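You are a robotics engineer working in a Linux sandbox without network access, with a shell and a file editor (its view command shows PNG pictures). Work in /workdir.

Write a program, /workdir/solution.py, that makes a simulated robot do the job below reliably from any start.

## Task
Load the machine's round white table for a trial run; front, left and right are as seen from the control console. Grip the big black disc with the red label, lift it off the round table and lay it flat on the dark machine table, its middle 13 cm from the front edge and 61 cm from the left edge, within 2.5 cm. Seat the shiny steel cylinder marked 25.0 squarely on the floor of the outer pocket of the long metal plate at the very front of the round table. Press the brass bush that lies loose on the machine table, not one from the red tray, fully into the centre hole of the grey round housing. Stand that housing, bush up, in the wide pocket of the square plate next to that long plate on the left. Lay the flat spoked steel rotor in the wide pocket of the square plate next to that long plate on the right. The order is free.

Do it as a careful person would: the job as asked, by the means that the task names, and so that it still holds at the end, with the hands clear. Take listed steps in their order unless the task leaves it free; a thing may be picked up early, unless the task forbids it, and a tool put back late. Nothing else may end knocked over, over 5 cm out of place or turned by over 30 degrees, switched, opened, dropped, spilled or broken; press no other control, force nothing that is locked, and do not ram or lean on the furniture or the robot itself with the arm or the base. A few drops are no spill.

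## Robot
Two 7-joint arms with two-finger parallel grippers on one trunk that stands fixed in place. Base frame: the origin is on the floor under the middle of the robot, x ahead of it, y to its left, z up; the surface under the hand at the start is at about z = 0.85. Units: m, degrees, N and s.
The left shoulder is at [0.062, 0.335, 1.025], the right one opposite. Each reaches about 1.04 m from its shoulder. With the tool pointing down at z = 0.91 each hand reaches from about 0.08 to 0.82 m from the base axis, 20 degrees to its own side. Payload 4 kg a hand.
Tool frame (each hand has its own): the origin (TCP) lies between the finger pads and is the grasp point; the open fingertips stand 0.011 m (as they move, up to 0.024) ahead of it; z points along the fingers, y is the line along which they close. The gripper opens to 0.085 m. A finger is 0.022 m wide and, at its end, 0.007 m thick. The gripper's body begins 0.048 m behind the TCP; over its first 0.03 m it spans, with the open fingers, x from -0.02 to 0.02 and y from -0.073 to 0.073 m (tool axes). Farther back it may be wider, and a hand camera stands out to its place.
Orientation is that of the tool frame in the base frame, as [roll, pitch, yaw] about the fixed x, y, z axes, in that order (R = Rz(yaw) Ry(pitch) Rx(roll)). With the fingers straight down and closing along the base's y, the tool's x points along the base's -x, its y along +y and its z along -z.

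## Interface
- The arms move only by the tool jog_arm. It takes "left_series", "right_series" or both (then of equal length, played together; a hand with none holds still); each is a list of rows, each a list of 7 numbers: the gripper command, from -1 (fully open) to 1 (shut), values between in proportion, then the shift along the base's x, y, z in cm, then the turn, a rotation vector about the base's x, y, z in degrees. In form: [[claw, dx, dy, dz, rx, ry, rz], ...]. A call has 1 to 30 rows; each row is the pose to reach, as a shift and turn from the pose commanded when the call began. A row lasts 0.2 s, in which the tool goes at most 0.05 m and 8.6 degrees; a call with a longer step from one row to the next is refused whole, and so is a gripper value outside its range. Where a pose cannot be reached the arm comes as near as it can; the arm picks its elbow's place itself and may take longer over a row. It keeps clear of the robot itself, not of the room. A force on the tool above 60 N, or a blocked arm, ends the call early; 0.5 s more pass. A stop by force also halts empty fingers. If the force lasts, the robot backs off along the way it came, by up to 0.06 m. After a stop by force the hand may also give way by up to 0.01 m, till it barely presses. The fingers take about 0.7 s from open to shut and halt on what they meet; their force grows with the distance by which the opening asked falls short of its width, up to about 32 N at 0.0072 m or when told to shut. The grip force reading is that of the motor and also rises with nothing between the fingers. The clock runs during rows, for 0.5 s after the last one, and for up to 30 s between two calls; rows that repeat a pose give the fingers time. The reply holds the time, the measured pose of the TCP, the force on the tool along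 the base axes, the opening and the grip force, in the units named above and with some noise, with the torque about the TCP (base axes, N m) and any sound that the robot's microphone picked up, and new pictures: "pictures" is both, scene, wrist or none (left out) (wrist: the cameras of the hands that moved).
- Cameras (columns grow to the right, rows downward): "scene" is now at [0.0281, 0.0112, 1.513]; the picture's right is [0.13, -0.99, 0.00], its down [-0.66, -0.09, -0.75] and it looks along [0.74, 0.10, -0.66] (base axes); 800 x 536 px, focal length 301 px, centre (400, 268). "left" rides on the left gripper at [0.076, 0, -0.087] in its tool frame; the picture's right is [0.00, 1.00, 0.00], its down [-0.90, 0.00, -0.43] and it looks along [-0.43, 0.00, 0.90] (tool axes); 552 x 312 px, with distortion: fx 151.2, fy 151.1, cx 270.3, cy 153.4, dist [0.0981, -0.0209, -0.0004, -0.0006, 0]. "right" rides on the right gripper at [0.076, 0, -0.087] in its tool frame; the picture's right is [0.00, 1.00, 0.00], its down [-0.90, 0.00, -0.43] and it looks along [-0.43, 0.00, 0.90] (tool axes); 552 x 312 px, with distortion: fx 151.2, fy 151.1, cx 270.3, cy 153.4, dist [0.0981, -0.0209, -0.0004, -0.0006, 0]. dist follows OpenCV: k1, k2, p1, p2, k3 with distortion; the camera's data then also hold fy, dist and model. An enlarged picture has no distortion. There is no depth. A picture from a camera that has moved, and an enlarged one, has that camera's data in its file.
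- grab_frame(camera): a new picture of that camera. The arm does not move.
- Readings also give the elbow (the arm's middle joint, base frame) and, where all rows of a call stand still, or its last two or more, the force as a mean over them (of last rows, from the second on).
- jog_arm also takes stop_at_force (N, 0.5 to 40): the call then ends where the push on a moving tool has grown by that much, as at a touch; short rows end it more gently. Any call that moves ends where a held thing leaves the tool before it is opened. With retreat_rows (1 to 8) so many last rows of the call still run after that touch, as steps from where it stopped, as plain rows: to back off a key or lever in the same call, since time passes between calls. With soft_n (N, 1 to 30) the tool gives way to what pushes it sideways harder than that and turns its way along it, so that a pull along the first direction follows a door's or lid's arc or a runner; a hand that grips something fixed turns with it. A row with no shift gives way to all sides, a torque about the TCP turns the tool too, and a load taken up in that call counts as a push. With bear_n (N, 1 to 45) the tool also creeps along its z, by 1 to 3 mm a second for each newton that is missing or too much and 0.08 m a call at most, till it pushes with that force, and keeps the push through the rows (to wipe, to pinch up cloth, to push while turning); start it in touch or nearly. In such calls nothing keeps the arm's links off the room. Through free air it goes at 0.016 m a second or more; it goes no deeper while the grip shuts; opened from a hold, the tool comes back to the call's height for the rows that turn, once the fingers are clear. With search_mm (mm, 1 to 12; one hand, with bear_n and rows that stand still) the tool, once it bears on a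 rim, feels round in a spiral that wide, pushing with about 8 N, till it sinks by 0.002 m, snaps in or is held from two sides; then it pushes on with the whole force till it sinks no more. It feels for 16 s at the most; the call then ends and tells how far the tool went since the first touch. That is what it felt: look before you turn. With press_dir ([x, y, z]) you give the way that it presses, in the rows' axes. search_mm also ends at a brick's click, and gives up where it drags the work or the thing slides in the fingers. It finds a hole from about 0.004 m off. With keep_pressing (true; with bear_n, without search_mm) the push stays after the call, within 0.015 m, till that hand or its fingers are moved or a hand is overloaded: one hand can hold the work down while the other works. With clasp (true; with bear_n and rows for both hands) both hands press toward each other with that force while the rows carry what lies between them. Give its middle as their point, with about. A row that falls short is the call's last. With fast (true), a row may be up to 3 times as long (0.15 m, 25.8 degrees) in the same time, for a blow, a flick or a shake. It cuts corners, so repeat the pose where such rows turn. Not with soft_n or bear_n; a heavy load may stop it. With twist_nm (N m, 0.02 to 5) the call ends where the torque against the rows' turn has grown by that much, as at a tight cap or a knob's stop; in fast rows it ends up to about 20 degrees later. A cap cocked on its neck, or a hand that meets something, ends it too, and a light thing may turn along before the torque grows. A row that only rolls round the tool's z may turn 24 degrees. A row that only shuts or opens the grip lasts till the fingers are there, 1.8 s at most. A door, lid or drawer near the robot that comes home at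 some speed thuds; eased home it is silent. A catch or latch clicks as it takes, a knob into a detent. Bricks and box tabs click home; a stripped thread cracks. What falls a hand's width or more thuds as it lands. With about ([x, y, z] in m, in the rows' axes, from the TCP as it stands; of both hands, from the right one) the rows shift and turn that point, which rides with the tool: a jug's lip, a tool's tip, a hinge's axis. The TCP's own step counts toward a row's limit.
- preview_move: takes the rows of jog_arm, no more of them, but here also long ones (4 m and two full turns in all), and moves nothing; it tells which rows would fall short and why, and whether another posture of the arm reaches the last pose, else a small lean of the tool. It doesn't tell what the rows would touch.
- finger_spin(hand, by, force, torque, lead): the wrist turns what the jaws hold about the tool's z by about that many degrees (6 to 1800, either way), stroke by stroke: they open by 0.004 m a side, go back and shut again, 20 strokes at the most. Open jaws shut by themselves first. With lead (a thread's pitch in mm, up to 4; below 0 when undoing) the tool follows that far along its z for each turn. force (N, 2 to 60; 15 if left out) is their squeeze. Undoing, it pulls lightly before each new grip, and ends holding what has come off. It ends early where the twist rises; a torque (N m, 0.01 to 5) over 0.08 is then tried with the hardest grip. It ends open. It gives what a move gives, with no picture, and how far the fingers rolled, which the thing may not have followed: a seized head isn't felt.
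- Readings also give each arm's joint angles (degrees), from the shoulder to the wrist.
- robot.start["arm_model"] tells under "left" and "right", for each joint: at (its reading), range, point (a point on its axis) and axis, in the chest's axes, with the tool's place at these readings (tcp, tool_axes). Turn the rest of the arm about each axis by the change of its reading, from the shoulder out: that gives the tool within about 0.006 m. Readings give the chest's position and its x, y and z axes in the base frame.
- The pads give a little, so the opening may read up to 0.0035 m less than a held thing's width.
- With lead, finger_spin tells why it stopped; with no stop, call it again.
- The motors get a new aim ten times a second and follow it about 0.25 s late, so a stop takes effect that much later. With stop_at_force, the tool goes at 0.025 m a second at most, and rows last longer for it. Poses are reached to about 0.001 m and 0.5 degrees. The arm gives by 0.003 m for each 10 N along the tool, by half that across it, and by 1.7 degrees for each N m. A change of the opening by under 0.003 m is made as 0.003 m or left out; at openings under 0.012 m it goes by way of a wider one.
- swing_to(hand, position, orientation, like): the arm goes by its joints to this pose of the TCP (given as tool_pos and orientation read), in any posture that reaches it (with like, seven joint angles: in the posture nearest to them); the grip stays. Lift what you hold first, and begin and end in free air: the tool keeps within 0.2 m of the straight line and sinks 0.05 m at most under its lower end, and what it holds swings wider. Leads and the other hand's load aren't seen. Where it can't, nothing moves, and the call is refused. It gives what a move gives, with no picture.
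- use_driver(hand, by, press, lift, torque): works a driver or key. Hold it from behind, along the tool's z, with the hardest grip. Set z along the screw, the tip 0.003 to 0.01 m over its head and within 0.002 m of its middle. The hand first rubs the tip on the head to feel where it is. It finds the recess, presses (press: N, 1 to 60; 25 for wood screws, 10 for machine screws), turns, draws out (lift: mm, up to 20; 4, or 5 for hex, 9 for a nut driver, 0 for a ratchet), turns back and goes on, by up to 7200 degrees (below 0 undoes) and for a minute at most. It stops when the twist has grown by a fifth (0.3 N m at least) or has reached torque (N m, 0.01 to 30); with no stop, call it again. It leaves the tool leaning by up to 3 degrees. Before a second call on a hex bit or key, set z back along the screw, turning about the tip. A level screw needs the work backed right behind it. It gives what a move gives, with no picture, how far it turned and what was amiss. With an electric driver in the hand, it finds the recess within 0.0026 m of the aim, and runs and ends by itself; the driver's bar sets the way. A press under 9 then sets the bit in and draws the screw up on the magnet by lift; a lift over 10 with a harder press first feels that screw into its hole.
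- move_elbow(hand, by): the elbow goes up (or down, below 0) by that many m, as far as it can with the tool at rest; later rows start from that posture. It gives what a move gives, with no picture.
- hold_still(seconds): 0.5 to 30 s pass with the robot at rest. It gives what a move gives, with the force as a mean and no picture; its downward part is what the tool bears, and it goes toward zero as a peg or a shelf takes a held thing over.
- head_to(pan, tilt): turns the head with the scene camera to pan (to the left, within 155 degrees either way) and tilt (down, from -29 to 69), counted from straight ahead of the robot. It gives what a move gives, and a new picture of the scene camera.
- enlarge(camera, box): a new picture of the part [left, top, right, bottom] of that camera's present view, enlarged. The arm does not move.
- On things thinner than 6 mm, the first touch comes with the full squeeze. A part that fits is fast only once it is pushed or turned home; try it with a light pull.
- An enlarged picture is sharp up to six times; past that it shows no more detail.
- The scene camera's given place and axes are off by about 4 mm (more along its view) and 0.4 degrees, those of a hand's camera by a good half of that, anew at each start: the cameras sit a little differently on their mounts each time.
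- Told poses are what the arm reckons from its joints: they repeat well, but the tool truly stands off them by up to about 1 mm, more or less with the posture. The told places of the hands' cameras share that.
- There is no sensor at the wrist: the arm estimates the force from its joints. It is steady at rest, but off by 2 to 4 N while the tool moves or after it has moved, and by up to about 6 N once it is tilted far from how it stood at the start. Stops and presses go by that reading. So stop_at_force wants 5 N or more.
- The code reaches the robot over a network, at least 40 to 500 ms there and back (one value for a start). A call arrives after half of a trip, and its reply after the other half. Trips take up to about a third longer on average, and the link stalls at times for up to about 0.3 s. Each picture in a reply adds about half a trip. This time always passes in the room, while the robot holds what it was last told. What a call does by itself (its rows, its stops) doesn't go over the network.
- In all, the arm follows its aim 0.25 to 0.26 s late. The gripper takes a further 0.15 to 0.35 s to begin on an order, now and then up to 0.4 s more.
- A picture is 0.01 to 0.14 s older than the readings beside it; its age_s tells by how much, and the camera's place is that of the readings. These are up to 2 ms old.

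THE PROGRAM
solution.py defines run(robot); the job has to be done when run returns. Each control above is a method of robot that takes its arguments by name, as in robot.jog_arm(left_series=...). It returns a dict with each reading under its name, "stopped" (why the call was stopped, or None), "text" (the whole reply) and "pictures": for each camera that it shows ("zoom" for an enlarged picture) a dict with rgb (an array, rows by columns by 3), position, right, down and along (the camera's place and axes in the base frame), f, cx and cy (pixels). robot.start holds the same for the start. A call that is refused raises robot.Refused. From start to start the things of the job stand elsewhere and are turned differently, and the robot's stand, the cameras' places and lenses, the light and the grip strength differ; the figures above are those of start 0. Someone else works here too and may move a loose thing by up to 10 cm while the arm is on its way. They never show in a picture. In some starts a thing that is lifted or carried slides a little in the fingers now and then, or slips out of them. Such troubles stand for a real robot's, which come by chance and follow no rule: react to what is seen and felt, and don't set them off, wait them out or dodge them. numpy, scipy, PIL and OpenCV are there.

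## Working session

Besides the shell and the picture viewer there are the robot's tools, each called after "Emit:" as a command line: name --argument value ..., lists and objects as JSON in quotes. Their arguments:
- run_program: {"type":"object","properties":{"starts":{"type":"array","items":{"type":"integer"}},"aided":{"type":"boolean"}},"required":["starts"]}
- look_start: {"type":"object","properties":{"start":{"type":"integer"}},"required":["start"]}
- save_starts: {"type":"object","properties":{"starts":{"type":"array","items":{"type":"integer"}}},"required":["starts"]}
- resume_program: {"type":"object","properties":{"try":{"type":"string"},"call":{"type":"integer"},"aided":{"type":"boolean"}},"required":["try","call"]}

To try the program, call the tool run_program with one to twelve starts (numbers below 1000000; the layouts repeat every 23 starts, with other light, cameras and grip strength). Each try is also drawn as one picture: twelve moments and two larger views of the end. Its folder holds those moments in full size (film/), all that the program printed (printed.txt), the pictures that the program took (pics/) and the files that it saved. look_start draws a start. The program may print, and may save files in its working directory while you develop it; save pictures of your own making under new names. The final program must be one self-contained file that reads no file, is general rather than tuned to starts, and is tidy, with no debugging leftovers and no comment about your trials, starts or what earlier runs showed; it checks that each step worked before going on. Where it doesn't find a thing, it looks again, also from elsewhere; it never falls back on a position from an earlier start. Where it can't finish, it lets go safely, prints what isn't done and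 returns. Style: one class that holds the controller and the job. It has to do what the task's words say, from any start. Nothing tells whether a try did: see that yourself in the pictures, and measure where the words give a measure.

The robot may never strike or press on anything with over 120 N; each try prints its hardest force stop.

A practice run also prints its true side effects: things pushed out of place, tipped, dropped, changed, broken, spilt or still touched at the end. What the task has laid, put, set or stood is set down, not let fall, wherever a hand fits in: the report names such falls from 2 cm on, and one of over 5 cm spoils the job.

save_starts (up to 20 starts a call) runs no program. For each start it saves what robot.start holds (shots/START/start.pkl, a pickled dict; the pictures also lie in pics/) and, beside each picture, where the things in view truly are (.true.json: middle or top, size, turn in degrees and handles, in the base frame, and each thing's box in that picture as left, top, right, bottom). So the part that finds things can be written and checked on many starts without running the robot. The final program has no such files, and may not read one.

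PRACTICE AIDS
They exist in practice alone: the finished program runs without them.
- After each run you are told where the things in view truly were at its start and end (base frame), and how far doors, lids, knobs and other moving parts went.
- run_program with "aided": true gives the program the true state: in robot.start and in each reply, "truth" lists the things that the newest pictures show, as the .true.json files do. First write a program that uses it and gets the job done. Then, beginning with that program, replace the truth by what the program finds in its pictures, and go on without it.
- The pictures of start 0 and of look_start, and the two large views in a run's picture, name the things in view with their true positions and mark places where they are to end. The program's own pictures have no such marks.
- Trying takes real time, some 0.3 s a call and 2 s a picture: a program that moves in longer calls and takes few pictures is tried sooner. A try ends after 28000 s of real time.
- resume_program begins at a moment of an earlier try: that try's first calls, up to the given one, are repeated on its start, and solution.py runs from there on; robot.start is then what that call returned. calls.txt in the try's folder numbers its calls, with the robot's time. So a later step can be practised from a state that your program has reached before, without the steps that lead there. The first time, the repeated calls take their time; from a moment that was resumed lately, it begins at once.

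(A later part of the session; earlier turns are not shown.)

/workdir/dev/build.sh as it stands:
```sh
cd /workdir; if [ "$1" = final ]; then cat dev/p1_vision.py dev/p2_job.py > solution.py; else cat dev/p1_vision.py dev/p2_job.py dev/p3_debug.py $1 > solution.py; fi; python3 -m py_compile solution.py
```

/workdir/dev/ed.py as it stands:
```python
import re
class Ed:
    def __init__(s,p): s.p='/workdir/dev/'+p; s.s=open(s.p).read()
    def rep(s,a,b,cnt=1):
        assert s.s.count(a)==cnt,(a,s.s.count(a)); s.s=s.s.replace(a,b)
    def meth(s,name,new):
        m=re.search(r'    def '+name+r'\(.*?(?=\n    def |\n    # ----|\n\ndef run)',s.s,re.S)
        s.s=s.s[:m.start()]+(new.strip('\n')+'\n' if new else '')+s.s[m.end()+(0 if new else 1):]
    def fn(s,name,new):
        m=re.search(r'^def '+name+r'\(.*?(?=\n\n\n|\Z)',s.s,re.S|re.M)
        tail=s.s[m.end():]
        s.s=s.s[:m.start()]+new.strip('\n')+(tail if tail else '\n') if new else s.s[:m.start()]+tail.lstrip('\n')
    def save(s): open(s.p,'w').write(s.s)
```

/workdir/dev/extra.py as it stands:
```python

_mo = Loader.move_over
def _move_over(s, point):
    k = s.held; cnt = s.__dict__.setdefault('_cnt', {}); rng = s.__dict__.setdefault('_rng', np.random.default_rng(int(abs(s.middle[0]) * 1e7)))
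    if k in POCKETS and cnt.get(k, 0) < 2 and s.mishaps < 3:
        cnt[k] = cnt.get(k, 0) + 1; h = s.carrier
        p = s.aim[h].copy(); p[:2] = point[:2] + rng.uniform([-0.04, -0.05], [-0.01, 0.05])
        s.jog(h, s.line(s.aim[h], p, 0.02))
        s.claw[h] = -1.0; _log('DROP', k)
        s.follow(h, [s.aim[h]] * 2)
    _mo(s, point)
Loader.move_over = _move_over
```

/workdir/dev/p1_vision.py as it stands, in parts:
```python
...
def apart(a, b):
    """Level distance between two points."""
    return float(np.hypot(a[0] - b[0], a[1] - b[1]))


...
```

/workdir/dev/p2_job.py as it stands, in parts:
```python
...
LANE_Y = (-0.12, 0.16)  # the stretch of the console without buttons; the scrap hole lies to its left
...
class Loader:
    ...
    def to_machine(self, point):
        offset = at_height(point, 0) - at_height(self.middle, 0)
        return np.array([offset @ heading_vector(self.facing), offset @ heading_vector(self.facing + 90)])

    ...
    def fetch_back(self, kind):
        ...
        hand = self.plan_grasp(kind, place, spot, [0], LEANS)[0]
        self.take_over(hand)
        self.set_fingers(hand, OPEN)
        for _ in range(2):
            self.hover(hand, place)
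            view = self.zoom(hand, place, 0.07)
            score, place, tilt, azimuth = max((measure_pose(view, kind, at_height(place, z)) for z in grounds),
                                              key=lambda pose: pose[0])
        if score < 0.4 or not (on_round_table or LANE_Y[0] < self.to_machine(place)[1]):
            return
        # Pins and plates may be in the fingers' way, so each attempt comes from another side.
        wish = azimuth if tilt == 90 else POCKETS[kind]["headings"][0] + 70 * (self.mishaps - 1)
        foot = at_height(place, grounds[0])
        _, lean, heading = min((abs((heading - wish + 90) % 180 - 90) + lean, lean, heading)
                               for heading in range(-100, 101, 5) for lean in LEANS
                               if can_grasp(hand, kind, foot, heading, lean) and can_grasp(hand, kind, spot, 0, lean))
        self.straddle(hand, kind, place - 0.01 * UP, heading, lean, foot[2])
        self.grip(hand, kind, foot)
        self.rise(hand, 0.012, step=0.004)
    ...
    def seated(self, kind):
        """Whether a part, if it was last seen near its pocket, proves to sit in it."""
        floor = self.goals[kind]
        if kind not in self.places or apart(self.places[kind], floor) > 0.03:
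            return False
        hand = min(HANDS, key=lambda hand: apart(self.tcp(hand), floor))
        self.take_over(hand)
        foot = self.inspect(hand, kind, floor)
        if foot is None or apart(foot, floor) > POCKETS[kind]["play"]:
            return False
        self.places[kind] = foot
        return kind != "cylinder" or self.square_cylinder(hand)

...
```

```bash
cd /workdir && grep -n "fetch_back\|= change\|measure_pose\|DROP\|TRUE setting\|!! load" runs/026_start108/log.txt | sed 's/ \+/ /g' | cut -c1-170 | head -70
```

```text
2: TRUE setting master [0.361, 0.001, 0.862] 0 [0.85, 0.875]
369: DROP bushed housing
376: !! load_pocket RuntimeError('the bushed housing slipped out of the fingers')
398: > fetch_back bushed housing
403: = change view [733.7 -49.3 925.0] (70,130) -> ([709.7 32.7 925.0],0.8812)
411: = measure_pose bushed housing [709.7 32.7 925.0] -> (0.6442,[717.3 34.1 936.2],0,0)
412: = measure_pose bushed housing [709.7 32.7 938.7] -> (0.4912,[715.5 31.9 949.9],0,0)
415: = measure_pose bushed housing [717.3 34.1 925.0] -> (0.6486,[717.1 33.5 936.2],0,0)
416: = measure_pose bushed housing [717.3 34.1 938.7] -> (0.5194,[715.7 31.5 949.9],0,0)
426: !! fetch_back RuntimeError('the fingers missed the bushed housing')
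427: !! load_pocket RuntimeError('the fingers missed the bushed housing')
453: > fetch_back bushed housing
458: = change view [733.7 -49.3 925.0] (70,130) -> ([707.7 30.7 925.0],0.894)
466: = measure_pose bushed housing [707.7 30.7 925.0] -> (0.6636,[715.7 32.5 936.2],0,0)
467: = measure_pose bushed housing [707.7 30.7 938.7] -> (0.4972,[713.5 30.3 949.9],0,0)
470: = measure_pose bushed housing [715.7 32.5 925.0] -> (0.6721,[715.1 32.3 936.2],0,0)
471: = measure_pose bushed housing [715.7 32.5 938.7] -> (0.5027,[713.5 30.3 949.9],0,0)
505: = measure_pose bushed housing [426.3 -91.6 850.0] -> (0.7659,[434.1 -91.0 861.2],0,0)
544: DROP bushed housing
551: !! load_pocket RuntimeError('the bushed housing slipped out of the fingers')
618: TRUE setting master [0.361, 0.002, 0.862] 0 [0.85, 0.875]
620: TRUE setting master [0.361, 0.002, 0.875] 0 [0.862, 0.887]
623: TRUE setting master [0.701, -0.094, 0.991] 0 [0.979, 1.004]
625: TRUE setting master [0.701, -0.094, 0.99] 0 [0.978, 1.003]
633: TRUE setting master [0.711, -0.076, 0.99] 0 [0.978, 1.003]
634: DROP cylinder
636: TRUE setting master [0.709, -0.078, 0.951] 0 [0.939, 0.964]
641: !! load_pocket RuntimeError('the cylinder slipped out of the fingers')
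662: > fetch_back cylinder
667: = change view [733.7 -49.3 925.0] (70,130) -> ([709.7 -77.3 925.0],0.6311)
675: = measure_pose cylinder [709.7 -77.3 925.0] -> (0.3516,[713.7 -76.1 937.5],0,0)
676: = measure_pose cylinder [709.7 -77.3 938.7] -> (0.8507,[710.3 -76.9 951.2],0,0)
679: = measure_pose cylinder [710.3 -76.9 925.0] -> (0.3521,[713.9 -76.3 937.5],0,0)
680: = measure_pose cylinder [710.3 -76.9 938.7] -> (0.8392,[710.3 -77.1 951.2],0,0)
687: TRUE setting master [0.71, -0.078, 0.951] 0 [0.939, 0.964]
689: TRUE setting master [0.71, -0.078, 0.961] 0 [0.948, 0.973]
692: TRUE setting master [0.433, -0.072, 0.909] 0 [0.896, 0.922]
694: TRUE setting master [0.433, -0.072, 0.888] 0 [0.875, 0.9]
696: TRUE setting master [0.433, -0.072, 0.863] 0 [0.85, 0.875]
699: TRUE setting master [0.433, -0.072, 0.862] 0 [0.85, 0.875]
709: = measure_pose cylinder [431.7 -71.8 850.0] -> (0.8123,[434.7 -71.2 862.5],0,0)
732: TRUE setting master [0.433, -0.071, 0.862] 0 [0.85, 0.875]
734: TRUE setting master [0.433, -0.071, 0.875] 0 [0.863, 0.888]
737: TRUE setting master [0.699, -0.094, 0.991] 0 [0.978, 1.003]
745: TRUE setting master [0.696, -0.008, 0.991] 0 [0.978, 1.003]
746: DROP cylinder
748: TRUE setting master [0.703, 0.008, 0.949] 36 [0.919, 0.979]
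753: !! load_pocket RuntimeError('the cylinder slipped out of the fingers')
772: > fetch_back cylinder
777: = change view [733.7 -49.3 925.0] (70,130) -> ([691.7 8.7 925.0],0.7838)
785: = measure_pose cylinder [691.7 8.7 925.0] -> (0.3328,[701.9 10.1 937.5],0,0)
786: = measure_pose cylinder [691.7 8.7 938.7] -> (0.4117,[703.5 10.1 951.2],0,0)
789: = measure_pose cylinder [703.5 10.1 925.0] -> (0.3333,[701.7 9.7 937.5],0,0)
790: = measure_pose cylinder [703.5 10.1 938.7] -> (0.3848,[705.3 9.5 951.2],0,0)
839: = measure_pose cylinder [320.5 -372.2 850.0] -> (0.1432,[281.3 -339.0 874.0],90,165)
856: = measure_pose cylinder [351.2 -332.2 850.0] -> (0.04851,[321.2 -311.2 874.0],90,161)
882: !! load_pocket RuntimeError('the cylinder is not to be found')
903: > fetch_back cylinder
908: = change view [733.7 -49.3 925.0] (70,130) -> ([691.7 8.7 925.0],0.7771)
915: = measure_pose cylinder [691.7 8.7 925.0] -> (0.2878,[657.1 20.3 949.0],90,1)
916: = measure_pose cylinder [691.7 8.7 938.7] -> (0.4139,[703.9 9.9 951.2],0,0)
919: = measure_pose cylinder [703.9 9.9 925.0] -> (0.3268,[701.7 10.1 937.5],0,0)
920: = measure_pose cylinder [703.9 9.9 938.7] -> (0.3832,[705.1 9.7 951.2],0,0)
969: = measure_pose cylinder [322.5 -372.2 850.0] -> (0.1446,[282.9 -343.8 874.0],90,169)
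986: = measure_pose cylinder [352.2 -332.2 850.0] -> (0.1167,[350.2 -304.4 874.0],90,29)
1006: !! load_pocket RuntimeError('the cylinder is not to be found')
1027: > fetch_back cylinder
1032: = change view [733.7 -49.3 925.0] (70,130) -> ([691.7 8.7 925.0],0.7745)
1039: = measure_pose cylinder [691.7 8.7 925.0] -> (0.2778,[656.7 20.3 949.0],90,177)
1040: = measure_pose cylinder [691.7 8.7 938.7] -> (0.4107,[703.7 10.1 951.2],0,0)
```

```bash
cd /workdir && for s in 100 103; do grep -n "DROP rotor\|TRUE rotor\|seated rotor\|inspect .* rotor.*->\|sight .* wide pocket.*->" runs/026_start$s/log.txt | sed 's/ \+/ /g' | cut -c1-170 | head -24; echo; done
```

```text
4: TRUE rotor [0.322, -0.155, 0.856] 0 [0.85, 0.862]
382: = sight right wide pocket [661.4 36.3 929.0] -> [659.5 38.0 929.0]
569: = sight right wide pocket [659.5 38.0 929.0] -> [659.2 37.4 929.0]
771: = sight right wide pocket [659.2 37.4 929.0] -> [659.3 37.0 929.0]
803: > seated rotor
804: = seated rotor -> False
823: = inspect right rotor [313.2 -154.6 850.0] -> [321.0 -155.0 850.0]
838: TRUE rotor [0.322, -0.155, 0.868] 0 [0.862, 0.874]
841: TRUE rotor [0.613, -0.268, 0.985] 0 [0.979, 0.991]
846: = sight right wide pocket [660.1 -240.7 929.0] -> [658.5 -239.3 929.0]
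848: TRUE rotor [0.649, -0.215, 0.985] 0 [0.978, 0.991]
849: DROP rotor
851: TRUE rotor [0.649, -0.215, 0.945] 0 [0.939, 0.951]
874: > seated rotor
889: = inspect right rotor [658.5 -239.3 929.0] -> [648.3 -215.2 929.0]
890: = seated rotor -> False
915: TRUE rotor [0.649, -0.212, 0.945] 0 [0.939, 0.951]
919: TRUE rotor [0.65, -0.214, 0.951] 0 [0.945, 0.957]
921: TRUE rotor [0.65, -0.214, 0.952] 0 [0.946, 0.958]
923: TRUE rotor [0.649, -0.211, 0.957] 0 [0.951, 0.963]
927: TRUE rotor [0.33, -0.261, 0.904] 0 [0.898, 0.91]
929: TRUE rotor [0.33, -0.26, 0.882] 0 [0.876, 0.888]
931: TRUE rotor [0.33, -0.26, 0.866] 0 [0.86, 0.872]
934: TRUE rotor [0.329, -0.26, 0.856] 0 [0.85, 0.862]

4: TRUE rotor [0.258, -0.114, 0.856] 0 [0.85, 0.862]
716: = sight left wide pocket [712.3 137.2 929.0] -> [709.6 139.0 929.0]
1047: = sight left wide pocket [709.6 139.0 929.0] -> [709.7 139.1 929.0]
1079: > seated rotor
1080: = seated rotor -> False
1098: = inspect right rotor [255.2 -109.6 850.0] -> [257.8 -114.8 850.0]
1112: TRUE rotor [0.258, -0.115, 0.856] 0 [0.85, 0.862]
1114: TRUE rotor [0.258, -0.115, 0.867] 0 [0.861, 0.873]
1117: TRUE rotor [0.631, -0.158, 0.985] 0 [0.978, 0.991]
1119: TRUE rotor [0.663, -0.167, 0.985] 0 [0.979, 0.991]
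1124: = sight right wide pocket [711.1 -139.8 929.0] -> [710.0 -139.6 929.0]
1126: TRUE rotor [0.692, -0.179, 0.985] 0 [0.979, 0.991]
1127: DROP rotor
1129: TRUE rotor [0.71, -0.143, 0.935] 0 [0.929, 0.941]
1149: > seated rotor
1150: = seated rotor -> False
1176: TRUE rotor [0.713, -0.142, 0.935] 0 [0.929, 0.941]
1180: TRUE rotor [0.713, -0.141, 0.935] 0 [0.929, 0.941]
1201: > seated rotor
1202: = seated rotor -> False
1248: > seated rotor
1249: = seated rotor -> False
1293: > seated rotor
1294: = seated rotor -> False
```

```bash
cd /workdir && sed -n '1126,1215p' runs/026_start103/log.txt | grep -v "enlarge\|= search\|> " | sed 's/ \+/ /g' | cut -c1-150 | head -50; echo; grep -n "DROP rotor\|TRUE rotor\|= seated rotor\|inspect .* rotor.*->" runs/026_start100/log.txt | sed 's/ \+/ /g' | cut -c1-170 | sed -n '22,36p'
```

```text
 TRUE rotor [0.692, -0.179, 0.985] 0 [0.979, 0.991]
 DROP rotor
 #409 jog_a r 894.4 [691.1 -179.6 1002.2] (180,-12,29.6) F (0.1,-1.7,-2) w 85.2 J (-9,50,-54,55,39,78,-3) 
 TRUE rotor [0.71, -0.143, 0.935] 0 [0.929, 0.941]
 #410 jog_a r 896.0 [691.1 -179.7 1002.2] (180,-12,29.6) F (0.2,-1.7,-1.8) w 63.2 J (-9,50,-54,55,39,78,-3) 
 #411 jog_a r 897.6 [690.6 -179.6 1037.3] (180,-12,29.7) F (1.3,0.6,-1.9) w 63.2 J (-7,49,-54,49,38,83,-1) 
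 !! load_pocket RuntimeError('the rotor slipped out of the fingers')
 #412 jog_a r 901.4 [349.5 -600.4 1120.3] (-179.8,-0.1,-0.2) F (0.8,-0.5,-0.2) w 63.2 J (-87,21,-65,79,19,92,24) 
 #413 swing r 906.6 [350.4 -600.2 1120.6] (-180,0,0) F (1.5,-0.9,-0.8) w 63.2 J (-16,12,35,81,-7,89,51) 
 #419 jog_a r 909.6 [350.4 -600.3 1120.4] (-180,0,0) F (1.5,-0.9,-1) w 85.2 J (-16,12,35,81,-7,89,51) 
 #420 jog_a r 913.6 [685.4 -156.8 1011.5] (-179.9,-17.8,15.4) F (0.7,-2.2,-0.7) w 85.2 J (25,36,18,66,-14,62,8) 
 #422 jog_a r 922.5 [665.9 -155.9 1011.6] (-179.9,-17.9,15.9) F (1.2,-1.9,0.3) w 85.2 J (26,33,18,71,-13,60,9) 
 #424 jog_a r 931.6 [665.9 -155.9 1011.3] (-179.9,-17.8,15.9) F (1.4,-1.7,0.5) w 68.4 J (26,33,18,71,-13,60,9) 
 #425 jog_a r 933.4 [708.2 -144.1 1011.3] (-179.9,-12,30.1) F (-0.5,-1.7,0.4) w 68.4 J (19,45,13,47,-14,78,21) 
 #426 jog_a r 939.2 [707.9 -144.8 957.3] (-180,-12,30.1) F (-0.2,0,1.5) w 68.4 J (20,46,12,55,-14,69,22) {'stop_at_force': 8} stopped in row 26 (right
 #427 jog_a r 940.2 [708.0 -144.9 957.4] (-179.9,-12,30.1) F (0.7,0.1,0.5) w 68.4 J (20,46,12,55,-14,69,22) 
 #428 jog_a r 942.5 [709.2 -143.5 966.1] (179.9,-12.4,30) F (0.5,0.5,8.4) w 0.0 J (20,46,12,54,-14,70,22) 
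 TRUE rotor [0.713, -0.142, 0.935] 0 [0.929, 0.941]
 #429 jog_a r 943.4 [709.2 -143.5 966.1] (179.9,-12.4,30) F (0.5,0.6,8.3) w 0.0 J (20,46,12,54,-14,70,22) 
 MISS False None [-0.7 -1.1 -7.8 -0.1 0.4 0. ] [-0.7 -1.1 -7.8 -0.1 0.4 0. ]
 #430 jog_a r 946.2 [709.2 -143.6 966.1] (179.9,-12.4,30) F (1.1,-0.5,-0.4) w 68.4 J (20,46,12,54,-14,70,22) 
 TRUE rotor [0.713, -0.141, 0.935] 0 [0.929, 0.941]
 !! fetch_back RuntimeError('the fingers missed the rotor')
 !! load_pocket RuntimeError('the fingers missed the rotor')
 #431 jog_a r 947.9 [709.2 -143.6 966.1] (179.9,-12.4,30) F (1.3,-0.4,-0.2) w 76.4 J (20,46,12,54,-14,70,22) 
 #432 jog_a r 949.5 [707.8 -144.3 992.8] (-179.8,-12,29.9) F (0,-0.1,-0.9) w 76.4 J (19,45,12,50,-13,74,21) 
 #433 jog_a r 950.5 [707.8 -144.2 992.6] (-179.8,-12,29.9) F (-0.1,-0.2,-0.9) w 76.4 J (19,45,12,50,-13,74,21) 
 #434 jog_a r 951.4 [709.9 -143.6 1001.2] (179.9,-12.4,30) F (0.4,-0.7,0.1) w 76.4 J (19,45,12,49,-13,75,21) 
 MISS True None [ 1.4 0.8 8.3 0. -0.4 0. ] [-0.7 0.1 -0.1 0.1 0. 0. ]
 #435 jog_a r 955.4 [350.2 -600.0 1120.9] (179.9,0.1,0) F (1.3,1.2,0.1) w 76.4 J (-19,12,31,81,-6,89,49) 
 #441 jog_a r 958.2 [350.4 -599.9 1120.8] (179.8,0.1,0) F (1.2,1.2,0) w 85.2 J (-19,12,30,81,-6,89,49) 
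 #442 jog_a r 962.2 [687.9 -155.1 1012.3] (179.9,-18,15.5) F (0.1,-1.2,-0.6) w 85.2 J (23,36,15,65,-11,62,7) 

980: TRUE rotor [0.633, -0.223, 0.984] 0 [0.978, 0.99]
981: DROP rotor
983: TRUE rotor [0.657, -0.237, 0.935] 0 [0.929, 0.941]
1007: = seated rotor -> False
1033: TRUE rotor [0.663, -0.246, 0.935] 0 [0.929, 0.941]
1037: TRUE rotor [0.662, -0.246, 0.935] 0 [0.929, 0.941]
1063: = seated rotor -> False
1089: TRUE rotor [0.663, -0.246, 0.935] 0 [0.929, 0.941]
1117: = seated rotor -> False
1143: TRUE rotor [0.665, -0.244, 0.935] 0 [0.929, 0.941]
1172: = seated rotor -> False
1226: = seated rotor -> False
1252: TRUE rotor [0.666, -0.242, 0.935] 0 [0.929, 0.941]
1256: TRUE rotor [0.664, -0.245, 0.935] 0 [0.929, 0.941]
1281: = seated rotor -> False
```

```bash
cd /workdir/dev && python3 - <<'E'
from ed import Ed
e=Ed('p2_job.py')
e.rep('''        """Whether a part, if it was last seen near its pocket, proves to sit in it."""
        floor = self.goals[kind]
        if kind not in self.places or apart(self.places[kind], floor) > 0.03:
''','''        """Whether a part that has left the machine table proves to sit in its pocket."""
        floor = self.goals[kind]
        if kind not in self.places or apart(self.places[kind], floor) > 0.15:
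''')
e.rep('''        if score < 0.4 or not (on_round_table or LANE_Y[0] < self.to_machine(place)[1]):
            return
''','''        among_buttons = not on_round_table and self.to_machine(place)[1] < LANE_Y[0]
        if among_buttons or score < (0.4 if self.mishaps < 3 else 0.3):
            return
''')
e.save()
E
cd /workdir && sh dev/build.sh dev/extra.py && cat dev/fb.py
```

```text
import glob,re,sys
NAME={'cylinder':'setting master','rotor':'rotor','bushed housing':'tall housing'}
for d in sorted(glob.glob('/workdir/runs/'+sys.argv[1])):
    T={};on=0;last=None;rep=0
    for l in open(d+'/log.txt'):
        m=re.search(r'TRUE ([a-z ]+) \[(.*?)\] (\d+)',l)
        if m: T[m[1]]=' '.join(str(round(float(v)*1000)) for v in m[2].split(','))+' t'+m[3]
        m=re.search(r'> fetch_back (.*)',l)
        if m: on=1;k=m[1].strip();out=[];t0=None
        if not on: continue
        m=re.search(r'= change .*-> \(\[(.*?)\],(.*?)\)',l)
        if m: t0=T[NAME[k]]; out.append('ch %s %.2f'%(' '.join(m[1].split()[:2]),float(m[2])))
        m=re.search(r'= measure_pose .*-> \((.*?),\[(.*?)\],(\d+)',l)
        if m: out.append((float(m[1]),'mp %.2f %s t%s'%(float(m[1]),m[2],m[3])))
        m=re.search(r'#(\d+) jog_a (\w) [\d.]+ \[(.*?)\] \(.*?,(.*?),(.*?)\).* w ([\d.]+)',l)
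        if m: j=m
        if '> set_down' in l and on==1: on=2; out.append('#%s GRIP'%j[1])
        if '!! fetch_back' in l or re.match(r'  > (pick|shift_aside)',l):
            mp=[o for o in out if type(o)==tuple]
            s=' | '.join([o for o in out if type(o)==str]+[max(mp[-2:])[1]] if mp else out)
            if '!!' in l: s+=' | #%s z%s h%s l%s '%(j[1],j[3].split()[2],j[5],j[4])+l.split("'")[1][4:22]
            rep=rep+1 if last==t0 else 0; last=t0
            if rep<int(sys.argv[2]): print(d[-3:],k[:3],t0,'|',s)
            on=0
```

Emit:
run_program --starts '[112,113,114,115]' --aided true

```text
start 112: the program ran to its end; ended at 973 s after 424 calls; force stops 0; side effects: none; picture: runs/027_start112/film.png
truly, at the start (base frame, m): disc middle [0.73, -0.085, 0.967], turned -90.0 degrees; machine table front top [0.348, -0.09, 0.85], turned -90.0 degrees; setting master middle [0.323, -0.209, 0.862], turned -26.0 degrees; first housing nest top [0.682, -0.05, 0.93], turned 180.0 degrees; tall housing middle [0.282, -0.113, 0.865], turned -173.0 degrees; sixth wide nest top [0.71, 0.088, 0.929], turned 150.0 degrees; rotor middle [0.382, -0.117, 0.856], turned -3.0 degrees; first wide nest top [0.71, -0.189, 0.929], turned -150.0 degrees; brass bush middle [0.4, -0.19, 0.856], turned -90.0 degrees; index button middle [0.556, -0.25, 0.911], slid to -0.0 (shut 0.0, open 0.005); ram button middle [0.556, -0.305, 0.911], slid to -0.0 (shut 0.0, open 0.005); gauge button middle [0.556, -0.36, 0.911], slid to -0.0 (shut 0.0, open 0.005); cycle button middle [0.556, -0.415, 0.911], slid to -0.0 (shut 0.0, open 0.005)
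truly, at the end (base frame, m): disc middle [0.351, 0.209, 0.878], turned -91.0 degrees; machine table front top [0.348, -0.09, 0.85], turned -90.0 degrees; setting master middle [0.682, -0.05, 0.942], turned -26.0 degrees; first housing nest top [0.682, -0.05, 0.93], turned 180.0 degrees; tall housing middle [0.71, 0.087, 0.944], turned -61.0 degrees; sixth wide nest top [0.71, 0.088, 0.929], turned 150.0 degrees; rotor middle [0.711, -0.195, 0.935], turned 154.0 degrees; first wide nest top [0.71, -0.189, 0.929], turned -150.0 degrees; emergency stop middle [0.556, -0.535, 0.932], slid to 0.0 (shut 0.0, open 0.008); lamp switch middle [0.556, -0.61, 0.916], turned to 90.0 degrees (shut 0.0, open 90.0); brass bush middle [0.518, 0.549, 0.86], turned -90.0 degrees; housing middle [0.535, 0.634, 0.867], turned -6.0 degrees; reset button middle [0.556, -0.47, 0.911], slid to -0.0 (shut 0.0, open 0.005); brass bush middle [0.518, 0.515, 0.86], turned -90.0 degrees; housing middle [0.535, 0.695, 0.867], turned -43.0 degrees; brass bush middle [0.518, 0.481, 0.86], turned -90.0 degrees
truly, parts that move: index button slides from 0 (shut) to 5 (open) mm: -0 at the start, -0 to -0 on the way, -0 at the end; ram button slides from 0 (shut) to 5 (open) mm: -0 at the start, -0 to -0 on the way, -0 at the end; gauge button slides from 0 (shut) to 5 (open) mm: -0 at the start, -0 to -0 on the way, -0 at the end; cycle button slides from 0 (shut) to 5 (open) mm: -0 at the start, -0 to -0 on the way, -0 at the end; emergency stop slides from 0 (shut) to 8 (open) mm: 0 at the start, 0 to 0 on the way, 0 at the end; lamp switch turns from 0 (shut) to 90 (open) degrees: 90 at the start, 90 to 90 on the way, 90 at the end; reset button slides from 0 (shut) to 5 (open) mm: -0 at the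 start, -0 to -0 on the way, -0 at the end; near box flap turns from 0 (shut) to 175 (open) degrees: 158.1 at the start, 158.1 to 158.1 on the way, 158.1 at the end
While trying to put the rotor into its pocket: the rotor slipped out of the fingers.
While trying to put the cylinder into its pocket: the cylinder slipped out of the fingers.
While trying to put the cylinder into its pocket: the cylinder slipped out of the fingers.
While trying to put the bushed housing into its pocket: the bushed housing slipped out of the fingers.
While trying to put the bushed housing into its pocket: the bushed housing slipped out of the fingers.

start 113: the program ran to its end; ended at 1229 s after 502 calls; force stops 0; side effects: none; picture: runs/027_start113/film.png
truly, at the start (base frame, m): disc middle [0.73, -0.085, 0.967], turned -90.0 degrees; machine table front top [0.348, -0.09, 0.85], turned -90.0 degrees; setting master middle [0.415, -0.093, 0.862], turned -5.0 degrees; first housing nest top [0.682, -0.05, 0.93], turned 180.0 degrees; tall housing middle [0.341, -0.041, 0.865], turned -161.0 degrees; sixth wide nest top [0.71, 0.088, 0.929], turned 150.0 degrees; rotor middle [0.338, -0.523, 0.856], turned -51.0 degrees; first wide nest top [0.71, -0.189, 0.929], turned -150.0 degrees; brass bush middle [0.4, -0.19, 0.856], turned -90.0 degrees; index button middle [0.556, -0.25, 0.911], slid to -0.0 (shut 0.0, open 0.005); ram button middle [0.556, -0.305, 0.911], slid to -0.0 (shut 0.0, open 0.005); gauge button middle [0.556, -0.36, 0.911], slid to -0.0 (shut 0.0, open 0.005); housing middle [0.816, 0.182, 0.943], turned -52.0 degrees; cycle button middle [0.556, -0.415, 0.911], slid to -0.0 (shut 0.0, open 0.005); brass bush middle [0.518,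 0.481, 0.86], turned -90.0 degrees
truly, at the end (base frame, m): disc middle [0.352, 0.208, 0.878], turned -91.0 degrees; machine table front top [0.348, -0.09, 0.85], turned -90.0 degrees; setting master middle [0.682, -0.05, 0.942], turned -30.0 degrees; first housing nest top [0.682, -0.05, 0.93], turned 180.0 degrees; tall housing middle [0.709, 0.089, 0.944], turned 106.0 degrees; sixth wide nest top [0.71, 0.088, 0.929], turned 150.0 degrees; rotor middle [0.706, -0.189, 0.935], turned -27.0 degrees; first wide nest top [0.71, -0.189, 0.929], turned -150.0 degrees; emergency stop middle [0.556, -0.535, 0.932], slid to 0.0 (shut 0.0, open 0.008); lamp switch middle [0.556, -0.61, 0.916], turned to 90.0 degrees (shut 0.0, open 90.0); brass bush middle [0.518, 0.549, 0.86], turned -90.0 degrees; housing middle [0.535, 0.634, 0.867], turned -6.0 degrees; reset button middle [0.556, -0.47, 0.911], slid to -0.0 (shut 0.0, open 0.005); brass bush middle [0.518, 0.515, 0.86], turned -90.0 degrees; housing middle [0.535, 0.695, 0.867], turned -43.0 degrees; brass bush middle [0.518, 0.481, 0.86], turned -90.0 degrees
truly, parts that move: index button slides from 0 (shut) to 5 (open) mm: -0 at the start, -0 to -0 on the way, -0 at the end; ram button slides from 0 (shut) to 5 (open) mm: -0 at the start, -0 to -0 on the way, -0 at the end; gauge button slides from 0 (shut) to 5 (open) mm: -0 at the start, -0 to -0 on the way, -0 at the end; cycle button slides from 0 (shut) to 5 (open) mm: -0 at the start, -0 to -0 on the way, -0 at the end; emergency stop slides from 0 (shut) to 8 (open) mm: 0 at the start, 0 to 0 on the way, 0 at the end; lamp switch turns from 0 (shut) to 90 (open) degrees: 90 at the start, 90 to 90 on the way, 90 at the end; reset button slides from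 0 (shut) to 5 (open) mm: -0 at the start, -0 to -0 on the way, -0 at the end; near box flap turns from 0 (shut) to 175 (open) degrees: 158.1 at the start, 158.1 to 158.1 on the way, 158.1 at the end
While trying to put the cylinder into its pocket: the cylinder slipped out of the fingers.
While trying to put the cylinder into its pocket: the cylinder slipped out of the fingers.
While trying to put the bushed housing into its pocket: the bushed housing slipped out of the fingers.
While trying to put the bushed housing into its pocket: the fingers missed the bushed housing.
While trying to put the bushed housing into its pocket: the bushed housing slipped out of the fingers.
While trying to put the rotor into its pocket: the rotor slipped out of the fingers.

start 114: the program ran to its end; ended at 2089 s after 799 calls; force stops 0; side effects: tall housing tipped; picture: runs/027_start114/film.png
truly, at the start (base frame, m): disc middle [0.68, -0.135, 0.967], turned -90.0 degrees; machine table front top [0.298, -0.14, 0.85], turned -90.0 degrees; setting master middle [0.272, -0.194, 0.862], turned 168.0 degrees; first housing nest top [0.632, -0.1, 0.93], turned 180.0 degrees; tall housing middle [0.316, -0.023, 0.865], turned -31.0 degrees; sixth wide nest top [0.66, 0.038, 0.929], turned 150.0 degrees; rotor middle [0.372, -0.419, 0.856], turned -18.0 degrees; first wide nest top [0.66, -0.239, 0.929], turned -150.0 degrees; index button middle [0.506, -0.3, 0.911], slid to -0.0 (shut 0.0, open 0.005); ram button middle [0.506, -0.355, 0.911], slid to -0.0 (shut 0.0, open 0.005); brass bush middle [0.35, -0.24, 0.856], turned -90.0 degrees; gauge button middle [0.506, -0.41, 0.911], slid to -0.0 (shut 0.0, open 0.005); cycle button middle [0.506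, -0.465, 0.911], slid to -0.0 (shut 0.0, open 0.005); housing middle [0.766, 0.132, 0.943], turned -52.0 degrees; reset button middle [0.506, -0.52, 0.911], slid to -0.0 (shut 0.0, open 0.005); emergency stop middle [0.506, -0.585, 0.932], slid to 0.0 (shut 0.0, open 0.008)
truly, at the end (base frame, m): disc middle [0.299, 0.159, 0.878], turned -90.0 degrees; machine table front top [0.298, -0.14, 0.85], turned -90.0 degrees; setting master middle [0.632, -0.1, 0.942], turned 177.0 degrees; first housing nest top [0.632, -0.1, 0.93], turned -180.0 degrees; tall housing middle [0.31, -0.03, 0.872], turned -78.0 degrees; sixth wide nest top [0.66, 0.038, 0.929], turned 150.0 degrees; rotor middle [0.659, -0.24, 0.935], turned 51.0 degrees; first wide nest top [0.66, -0.239, 0.929], turned -150.0 degrees; emergency stop middle [0.506, -0.585, 0.932], slid to 0.0 (shut 0.0, open 0.008); lamp switch middle [0.506, -0.66, 0.916], turned to 90.0 degrees (shut 0.0, open 90.0); reset button middle [0.506, -0.52, 0.911], slid to -0.0 (shut 0.0, open 0.005); housing middle [0.485, 0.584, 0.867], turned -6.0 degrees; cycle button middle [0.506, -0.465, 0.911], slid to -0.0 (shut 0.0, open 0.005); housing middle [0.485, 0.645, 0.867], turned -43.0 degrees; brass bush middle [0.468, 0.499, 0.86], turned -90.0 degrees; housing middle [0.485, 0.706, 0.867], turned -80.0 degrees
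truly, parts that move: index button slides from 0 (shut) to 5 (open) mm: -0 at the start, -0 to -0 on the way, -0 at the end; ram button slides from 0 (shut) to 5 (open) mm: -0 at the start, -0 to -0 on the way, -0 at the end; gauge button slides from 0 (shut) to 5 (open) mm: -0 at the start, -0 to -0 on the way, -0 at the end; cycle button slides from 0 (shut) to 5 (open) mm: -0 at the start, -0 to -0 on the way, -0 at the end; reset button slides from 0 (shut) to 5 (open) mm: -0 at the start, -0 to -0 on the way, -0 at the end; emergency stop slides from 0 (shut) to 8 (open) mm: 0 at the start, 0 to 0 on the way, 0 at the end; lamp switch turns from 0 (shut) to 90 (open) degrees: 90 at the start, 90 to 90 on the way, 90 at the end; near box flap turns from 0 (shut) to 175 (open) degrees: 158.1 at the start, 158.1 to 158.1 on the way, 158.1 at the end
While trying to put the bushed housing into its pocket: the bushed housing slipped out of the fingers.
While trying to put the bushed housing into its pocket: the right arm did not get there: it fell short.
While trying to put the bushed housing into its pocket: the right arm did not get there: it fell short.
While trying to put the bushed housing into its pocket: the right arm did not get there: it fell short.
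While trying to put the bushed housing into its pocket: the right arm did not get there: it fell short.
While trying to put the bushed housing into its pocket: the right arm did not get there: it fell short.
While trying to put the bushed housing into its pocket: the right arm did not get there: it fell short.
While trying to put the bushed housing into its pocket: the right arm did not get there: it fell short.
While trying to put the bushed housing into its pocket: the right arm did not get there: it fell short.
While trying to put the bushed housing into its pocket: the right arm did not get there: it fell short.
Not done: put the bushed housing into its pocket.
While trying to put the rotor into its pocket: the rotor slipped out of the fingers.
While trying to put the rotor into its pocket: the left arm did not get there: it fell short.
While trying to put the rotor into its pocket: the rotor slipped out of the fingers.
While trying to put the cylinder into its pocket: the cylinder slipped out of the fingers.
While trying to put the cylinder into its pocket: the cylinder slipped out of the fingers.

start 115: the program ran to its end; ended at 1275 s after 530 calls; force stops 0; side effects: none; picture: runs/027_start115/film.png
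truly, at the start (base frame, m): disc middle [0.78, -0.135, 0.967], turned -90.0 degrees; machine table front top [0.398, -0.14, 0.85], turned -90.0 degrees; setting master middle [0.413, -0.113, 0.862], turned -38.0 degrees; first housing nest top [0.732, -0.1, 0.93], turned 180.0 degrees; tall housing middle [0.388, -0.225, 0.865], turned -74.0 degrees; sixth wide nest top [0.76, 0.038, 0.929], turned 150.0 degrees; rotor middle [0.4, -0.525, 0.856], turned -21.0 degrees; first wide nest top [0.76, -0.239, 0.929], turned -150.0 degrees; brass bush middle [0.45, -0.24, 0.856], turned -90.0 degrees; index button middle [0.606, -0.3, 0.911], slid to -0.0 (shut 0.0, open 0.005); ram button middle [0.606, -0.355, 0.911], slid to -0.0 (shut 0.0, open 0.005); gauge button middle [0.606, -0.41, 0.911], slid to -0.0 (shut 0.0, open 0.005); cycle button middle [0.606, -0.465, 0.911], slid to -0.0 (shut 0.0, open 0.005); reset button middle [0.606, -0.52, 0.911], slid to -0.0 (shut 0.0, open 0.005); brass bush middle [0.568, 0.431, 0.86], turned -90.0 degrees; emergency stop middle [0.606, -0.585, 0.932], slid to 0.0 (shut 0.0, open 0.008)
truly, at the end (base frame, m): disc middle [0.4, 0.161, 0.878], turned -90.0 degrees; machine table front top [0.398, -0.14, 0.85], turned -90.0 degrees; setting master middle [0.732, -0.1, 0.942], turned -124.0 degrees; first housing nest top [0.732, -0.1, 0.93], turned 180.0 degrees; tall housing middle [0.76, 0.039, 0.944], turned -103.0 degrees; sixth wide nest top [0.76, 0.038, 0.929], turned 150.0 degrees; rotor middle [0.757, -0.237, 0.935], turned 0.0 degrees; first wide nest top [0.76, -0.239, 0.929], turned -150.0 degrees; emergency stop middle [0.606, -0.585, 0.932], slid to 0.0 (shut 0.0, open 0.008); lamp switch middle [0.606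, -0.66, 0.916], turned to 90.0 degrees (shut 0.0, open 90.0); reset button middle [0.606, -0.52, 0.911], slid to -0.0 (shut 0.0, open 0.005); housing middle [0.585, 0.584, 0.867], turned -6.0 degrees; housing middle [0.585, 0.645, 0.867], turned -43.0 degrees; brass bush middle [0.568, 0.499, 0.86], turned -90.0 degrees; cycle button middle [0.606, -0.465, 0.911], slid to -0.0 (shut 0.0, open 0.005); housing middle [0.585, 0.706, 0.867], turned -80.0 degrees
truly, parts that move: index button slides from 0 (shut) to 5 (open) mm: -0 at the start, -0 to -0 on the way, -0 at the end; ram button slides from 0 (shut) to 5 (open) mm: -0 at the start, -0 to -0 on the way, -0 at the end; gauge button slides from 0 (shut) to 5 (open) mm: -0 at the start, -0 to -0 on the way, -0 at the end; cycle button slides from 0 (shut) to 5 (open) mm: -0 at the start, -0 to -0 on the way, -0 at the end; reset button slides from 0 (shut) to 5 (open) mm: -0 at the start, -0 to -0 on the way, -0 at the end; emergency stop slides from 0 (shut) to 8 (open) mm: 0 at the start, 0 to 0 on the way, 0 at the end; lamp switch turns from 0 (shut) to 90 (open) degrees: 90 at the start, 90 to 90 on the way, 90 at the end; near box flap turns from 0 (shut) to 175 (open) degrees: 158.1 at the start, 158.1 to 158.1 on the way, 158.1 at the end
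While trying to put the cylinder into its pocket: the cylinder slipped out of the fingers.
While trying to put the cylinder into its pocket: the cylinder slipped out of the fingers.
While trying to put the bushed housing into its pocket: the bushed housing slipped out of the fingers.
While trying to put the bushed housing into its pocket: the bushed housing is not to be found.
While trying to put the bushed housing into its pocket: the bushed housing is not to be found.
While trying to put the bushed housing into its pocket: the fingers missed the bushed housing.
While trying to put the rotor into its pocket: the rotor slipped out of the fingers.
```

```bash
cd /workdir && L=runs/027_start114/log.txt; n=$(grep -n "fell short" $L | head -1 | cut -d: -f1); sed -n "$((n-22)),$((n+6))p" $L | grep -v "enlarge\|= search" | sed 's/ \+/ /g' | cut -c1-230; echo ......; n=$(grep -n "left arm did not" $L | head -1 | cut -d: -f1); sed -n "$((n-10)),$((n+2))p" $L | grep -v "enlarge\|= search" | sed 's/ \+/ /g' | cut -c1-230
```

```text
 #156 jog_a r 405.5 [270.4 -132.7 1002.3] (179.9,-18.3,43.4) F (-0.6,1.6,0.5) w 85.3 J (36,-12,-5,129,-2,45,4) 
 #158 jog_a r 415.6 [259.8 -306.9 1002.6] (-180,-18.3,6.6) F (-0.7,0.8,1.6) w 85.3 J (17,-28,6,136,5,53,-8) 
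 > set_upright right bushed housing [199.6 -417.3 850.0]
 #160 jog_a r 426.4 [167.1 -388.3 995.0] (-179.6,-18.4,-29.9) F (-1.7,0.9,-0.4) w 85.3 J (-4,-44,3,141,10,66,-26) 
 #161 jog_a r 427.8 [167.4 -388.1 995.0] (-179.7,-18.3,-29.8) F (-1.5,0.8,-0.2) w 85.3 J (-4,-43,3,141,10,66,-26) 
 #162 jog_a r 429.6 [160.7 -392.6 996.0] (179.5,-18,-31.9) F (-1.7,0.2,1.3) w 85.3 J (-12,-44,2,141,8,66,-20) 
 MISS True None [-6. -4.9 1. -0.1 0.5 -2.2] [ 0.4 -0.6 0. 0.4 -0.3 0. ]
 = measure_pose bushed housing [199.6 -417.3 850.0] -> (0.173,[186.6 -410.7 874.0],90,1)
 = set_upright right bushed housing [199.6 -417.3 850.0] -> [199.6 -417.3 850.0]
 > inspect right bushed housing [199.6 -417.3 850.0]
 #164 jog_a r 434.9 [160.6 -392.6 996.1] (179.5,-18,-31.8) F (-1.2,0.5,1.4) w 85.3 J (-12,-44,2,141,8,66,-20) 
 #165 jog_a r 436.1 [160.7 -392.5 995.0] (179.5,-18,-31.8) F (-1.6,0.6,1.5) w 85.3 J (-12,-44,2,141,8,66,-20) {'stop_at_force': 10} 
 > sight right bushed housing [199.6 -417.3 850.0]
 = fit_foot bushed housing [169.6 -447.3 844.0] -> [170.0 -447.2 844.0]
 #167 jog_a r 438.5 [161.9 -390.9 996.5] (179.5,-18,-31.3) F (-0.9,0.1,1.2) w 85.3 J (-12,-43,2,141,8,66,-20) 
 !! locate RuntimeError('the right arm did not get there: it fell short')
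 !! pick RuntimeError('the right arm did not get there: it fell short')
 !! shift_aside RuntimeError('the right arm did not get there: it fell short')
 !! load_pocket RuntimeError('the right arm did not get there: it fell short')
> recover 
> survey 
 > clear_hands 
......
 #525 jog_a l 1395.9 [641.3 -239.5 972.2] (-180,-31.9,-20) F (2,-1.1,-3.4) w 52.5 J (54,57,14,36,4,59,-30) 
 TRUE rotor [0.646, -0.241, 0.949] 34 [0.924, 0.974]
 #526 jog_a l 1397.8 [641.1 -239.2 984.0] (-180,-31.9,-20) F (2.7,-1.4,-4.2) w 52.5 J (54,57,14,34,4,61,-30) 
 TRUE rotor [0.646, -0.241, 0.961] 34 [0.935, 0.986]
 > set_down [333.6 -301.0 850.0] 0 32
 #527 jog_a l 1404.6 [334.9 -296.1 929.9] (179.9,-31.7,-0.7) F (1.4,-1.2,-4.8) w 52.5 J (90,53,26,55,11,66,-78) 
 TRUE rotor [0.34, -0.296, 0.907] 34 [0.881, 0.932]
 #528 jog_a l 1406.0 [335.0 -296.1 930.1] (179.9,-31.7,-0.7) F (1.4,-1.3,-4.7) w 52.5 J (90,53,26,55,11,66,-78) 
 #529 jog_a l 1407.2 [335.0 -296.1 930.1] (179.9,-31.7,-0.7) F (1.3,-1.3,-4.7) w 52.5 J (90,53,26,55,11,66,-78) 
 MISS True rotor [-6.9 -4.9 0.3 0.1 -0.3 0.8] [-7. -4.9 0.1 0.1 -0.3 0.8]
 !! set_down RuntimeError('the left arm did not get there: it fell short')
 !! fetch_back RuntimeError('the left arm did not get there: it fell short')
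 !! load_pocket RuntimeError('the left arm did not get there: it fell short')
```

```bash
cd /workdir && L=runs/027_start114/log.txt; n=$(grep -n "fell short" $L | head -1 | cut -d: -f1); sed -n "$((n-95)),$((n-20))p" $L | grep -v "enlarge\|> sight\|= fit_foot\|> clear_h" | sed 's/ \+/ /g' | cut -c1-175 | tail -52; grep "TRUE tall" $L | tail -3
```

```text
 #135 jog_a l 337.9 [620.8 56.0 1014.9] (-179.8,-18.1,-26) F (1.2,-1.5,-1.6) w 85.3 J (32,32,11,72,-8,59,5) 
 = search bushed housing [661.7 36.4 929.0] 0.03 -> ([631.7 6.4 923.0],-0)
 = seated bushed housing -> False
 > fetch_back bushed housing
 > view_round_table 
 #137 jog_a l 343.2 [350.1 600.2 1120.2] (179.8,-0.1,-0.1) F (1.4,0.1,-1.3) w 85.3 J (-15,12,37,81,-8,89,51) 
 = view_round_table -> view
 = change view [633.8 -98.4 925.0] (70,130) -> ([681.8 67.6 925.0],0.7792)
 > free_spot bushed housing [681.8 67.6 925.0] 0.09
 = free_spot bushed housing [681.8 67.6 925.0] 0.09 -> [331.2 -21.1 850.0]
 > plan_grasp bushed housing [681.8 67.6 925.0] [331.2 -21.1 850.0]
 = plan_grasp bushed housing [681.8 67.6 925.0] [331.2 -21.1 850.0] -> (left,12,0,0)
 #139 jog_a l 348.6 [640.5 85.1 1014.8] (-180,-17.9,-22.8) F (0.5,-0.1,-0.8) w 85.3 J (30,33,13,70,-9,60,6) 
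 = measure_pose bushed housing [681.8 67.6 925.0] -> (0.3762,[663.0 62.2 949.0],90,245)
 = measure_pose bushed housing [681.8 67.6 938.7] -> (0.3164,[658.8 51.0 949.9],0,0)
 #141 jog_a l 357.3 [621.8 80.7 1015.1] (180,-17.9,-23.7) F (2.2,0,-2.4) w 85.3 J (31,31,13,74,-9,58,6) 
 = measure_pose bushed housing [663.0 62.2 925.0] -> (0.3071,[654.0 29.2 949.0],90,245)
 = measure_pose bushed housing [663.0 62.2 938.7] -> (0.3582,[664.4 70.2 962.7],90,241)
 > shift_aside bushed housing
 > free_spot bushed housing [647.2 15.3 938.7]
 = free_spot bushed housing [647.2 15.3 938.7] -> [361.0 -0.8 850.0]
 > pick bushed housing [361.0 -0.8 850.0] range(-60, 61, 20)
 > plan_grasp bushed housing [647.2 15.3 938.7] [361.0 -0.8 850.0]
 = plan_grasp bushed housing [647.2 15.3 938.7] [361.0 -0.8 850.0] -> (right,12,0,0)
 #143 jog_a l 368.8 [349.9 600.5 1120.3] (-179.9,-0.1,0) F (-0.1,-0.3,-1.1) w 85.3 J (-14,12,38,81,-8,89,51) 
 > locate right bushed housing
 > inspect right bushed housing [647.2 15.3 938.7]
 #144 jog_a r 370.9 [350.3 -599.9 1120.1] (-179.9,0.2,0) F (-0.8,0.8,1) w 85.3 J (-22,12,28,81,-5,89,49) 
 #145 jog_a r 375.9 [607.8 -7.9 1021.1] (180,-18.2,30.4) F (-0.2,-0.9,2.9) w 85.3 J (31,33,1,68,-1,61,1) 
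 = search bushed housing [647.2 15.3 938.7] 0.03 -> ([617.2 -14.7 932.7],0)
 #147 jog_a r 378.8 [607.6 -8.0 1091.4] (180,-18.2,30.4) F (-1.7,-0.8,1.1) w 85.3 J (31,32,1,57,-1,73,0) 
 = search bushed housing [647.2 15.3 938.7] 0.12 -> ([641.2 123.3 938.7],0.1478)
 > survey bushed housing
 #149 jog_a r 391.2 [349.4 -600.1 1120.0] (-179.8,-0.3,0.2) F (-0.3,0.3,0.3) w 85.3 J (-22,11,27,81,-5,89,49) 
 = search rotor [301.7 148.7 850.0] (0.145,0.22) -> ([288.7 137.7 850.0],0.3486)
 = search bushed housing [301.7 148.7 850.0] (0.145,0.22) -> ([424.7 178.7 850.0],0.1909)
 = search cylinder [301.7 148.7 850.0] (0.145,0.22) -> ([288.7 238.7 850.0],0.4313)
 = search disc [301.7 148.7 850.0] (0.145,0.22) -> ([297.7 168.7 850.0],0.7118)
 = search rotor [304.9 -221.3 850.0] (0.145,0.22) -> ([372.9 -410.3 850.0],0.7396)
 = search bushed housing [304.9 -221.3 850.0] (0.145,0.22) -> ([159.9 -441.3 850.0],-0)
 = search cylinder [304.9 -221.3 850.0] (0.145,0.22) -> ([273.9 -187.3 850.0],0.9857)
 = search disc [304.9 -221.3 850.0] (0.145,0.22) -> ([334.9 -353.3 850.0],0.186)
 = search rotor [308.2 -601.3 850.0] (0.145,0.22) -> ([373.2 -410.3 850.0],0.4089)
 = search bushed housing [308.2 -601.3 850.0] (0.145,0.22) -> ([163.2 -821.3 850.0],-0)
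 = search cylinder [308.2 -601.3 850.0] (0.145,0.22) -> ([361.2 -406.3 850.0],0.3848)
 = search disc [308.2 -601.3 850.0] (0.145,0.22) -> ([324.2 -501.3 850.0],0.1964)
 = search disc [703.8 -97.8 938.7] (0.145,0.22) -> ([567.8 -81.8 938.7],0.2673)
 > inspect right bushed housing [647.2 15.3 938.7]
 #154 jog_a r 401.1 [608.1 -7.7 1021.0] (-179.9,-18.1,30.2) F (0.2,-0.4,1.8) w 85.3 J (31,33,1,68,-1,61,0) 
 = search bushed housing [647.2 15.3 938.7] 0.03 -> ([617.2 -14.7 932.7],0)
 #156 jog_a r 405.5 [270.4 -132.7 1002.3] (179.9,-18.3,43.4) F (-0.6,1.6,0.5) w 85.3 J (36,-12,-5,129,-2,45,4) 
 = search bushed housing [303.9 -101.3 850.0] 0.12 -> ([183.9 -221.3 850.0],0)
         TRUE tall housing [0.322, -0.022, 0.889] 113 [0.853, 0.925]
         TRUE tall housing [0.322, -0.022, 0.874] 113 [0.838, 0.911]
         TRUE tall housing [0.31, -0.03, 0.872] 90 [0.841, 0.904]
```

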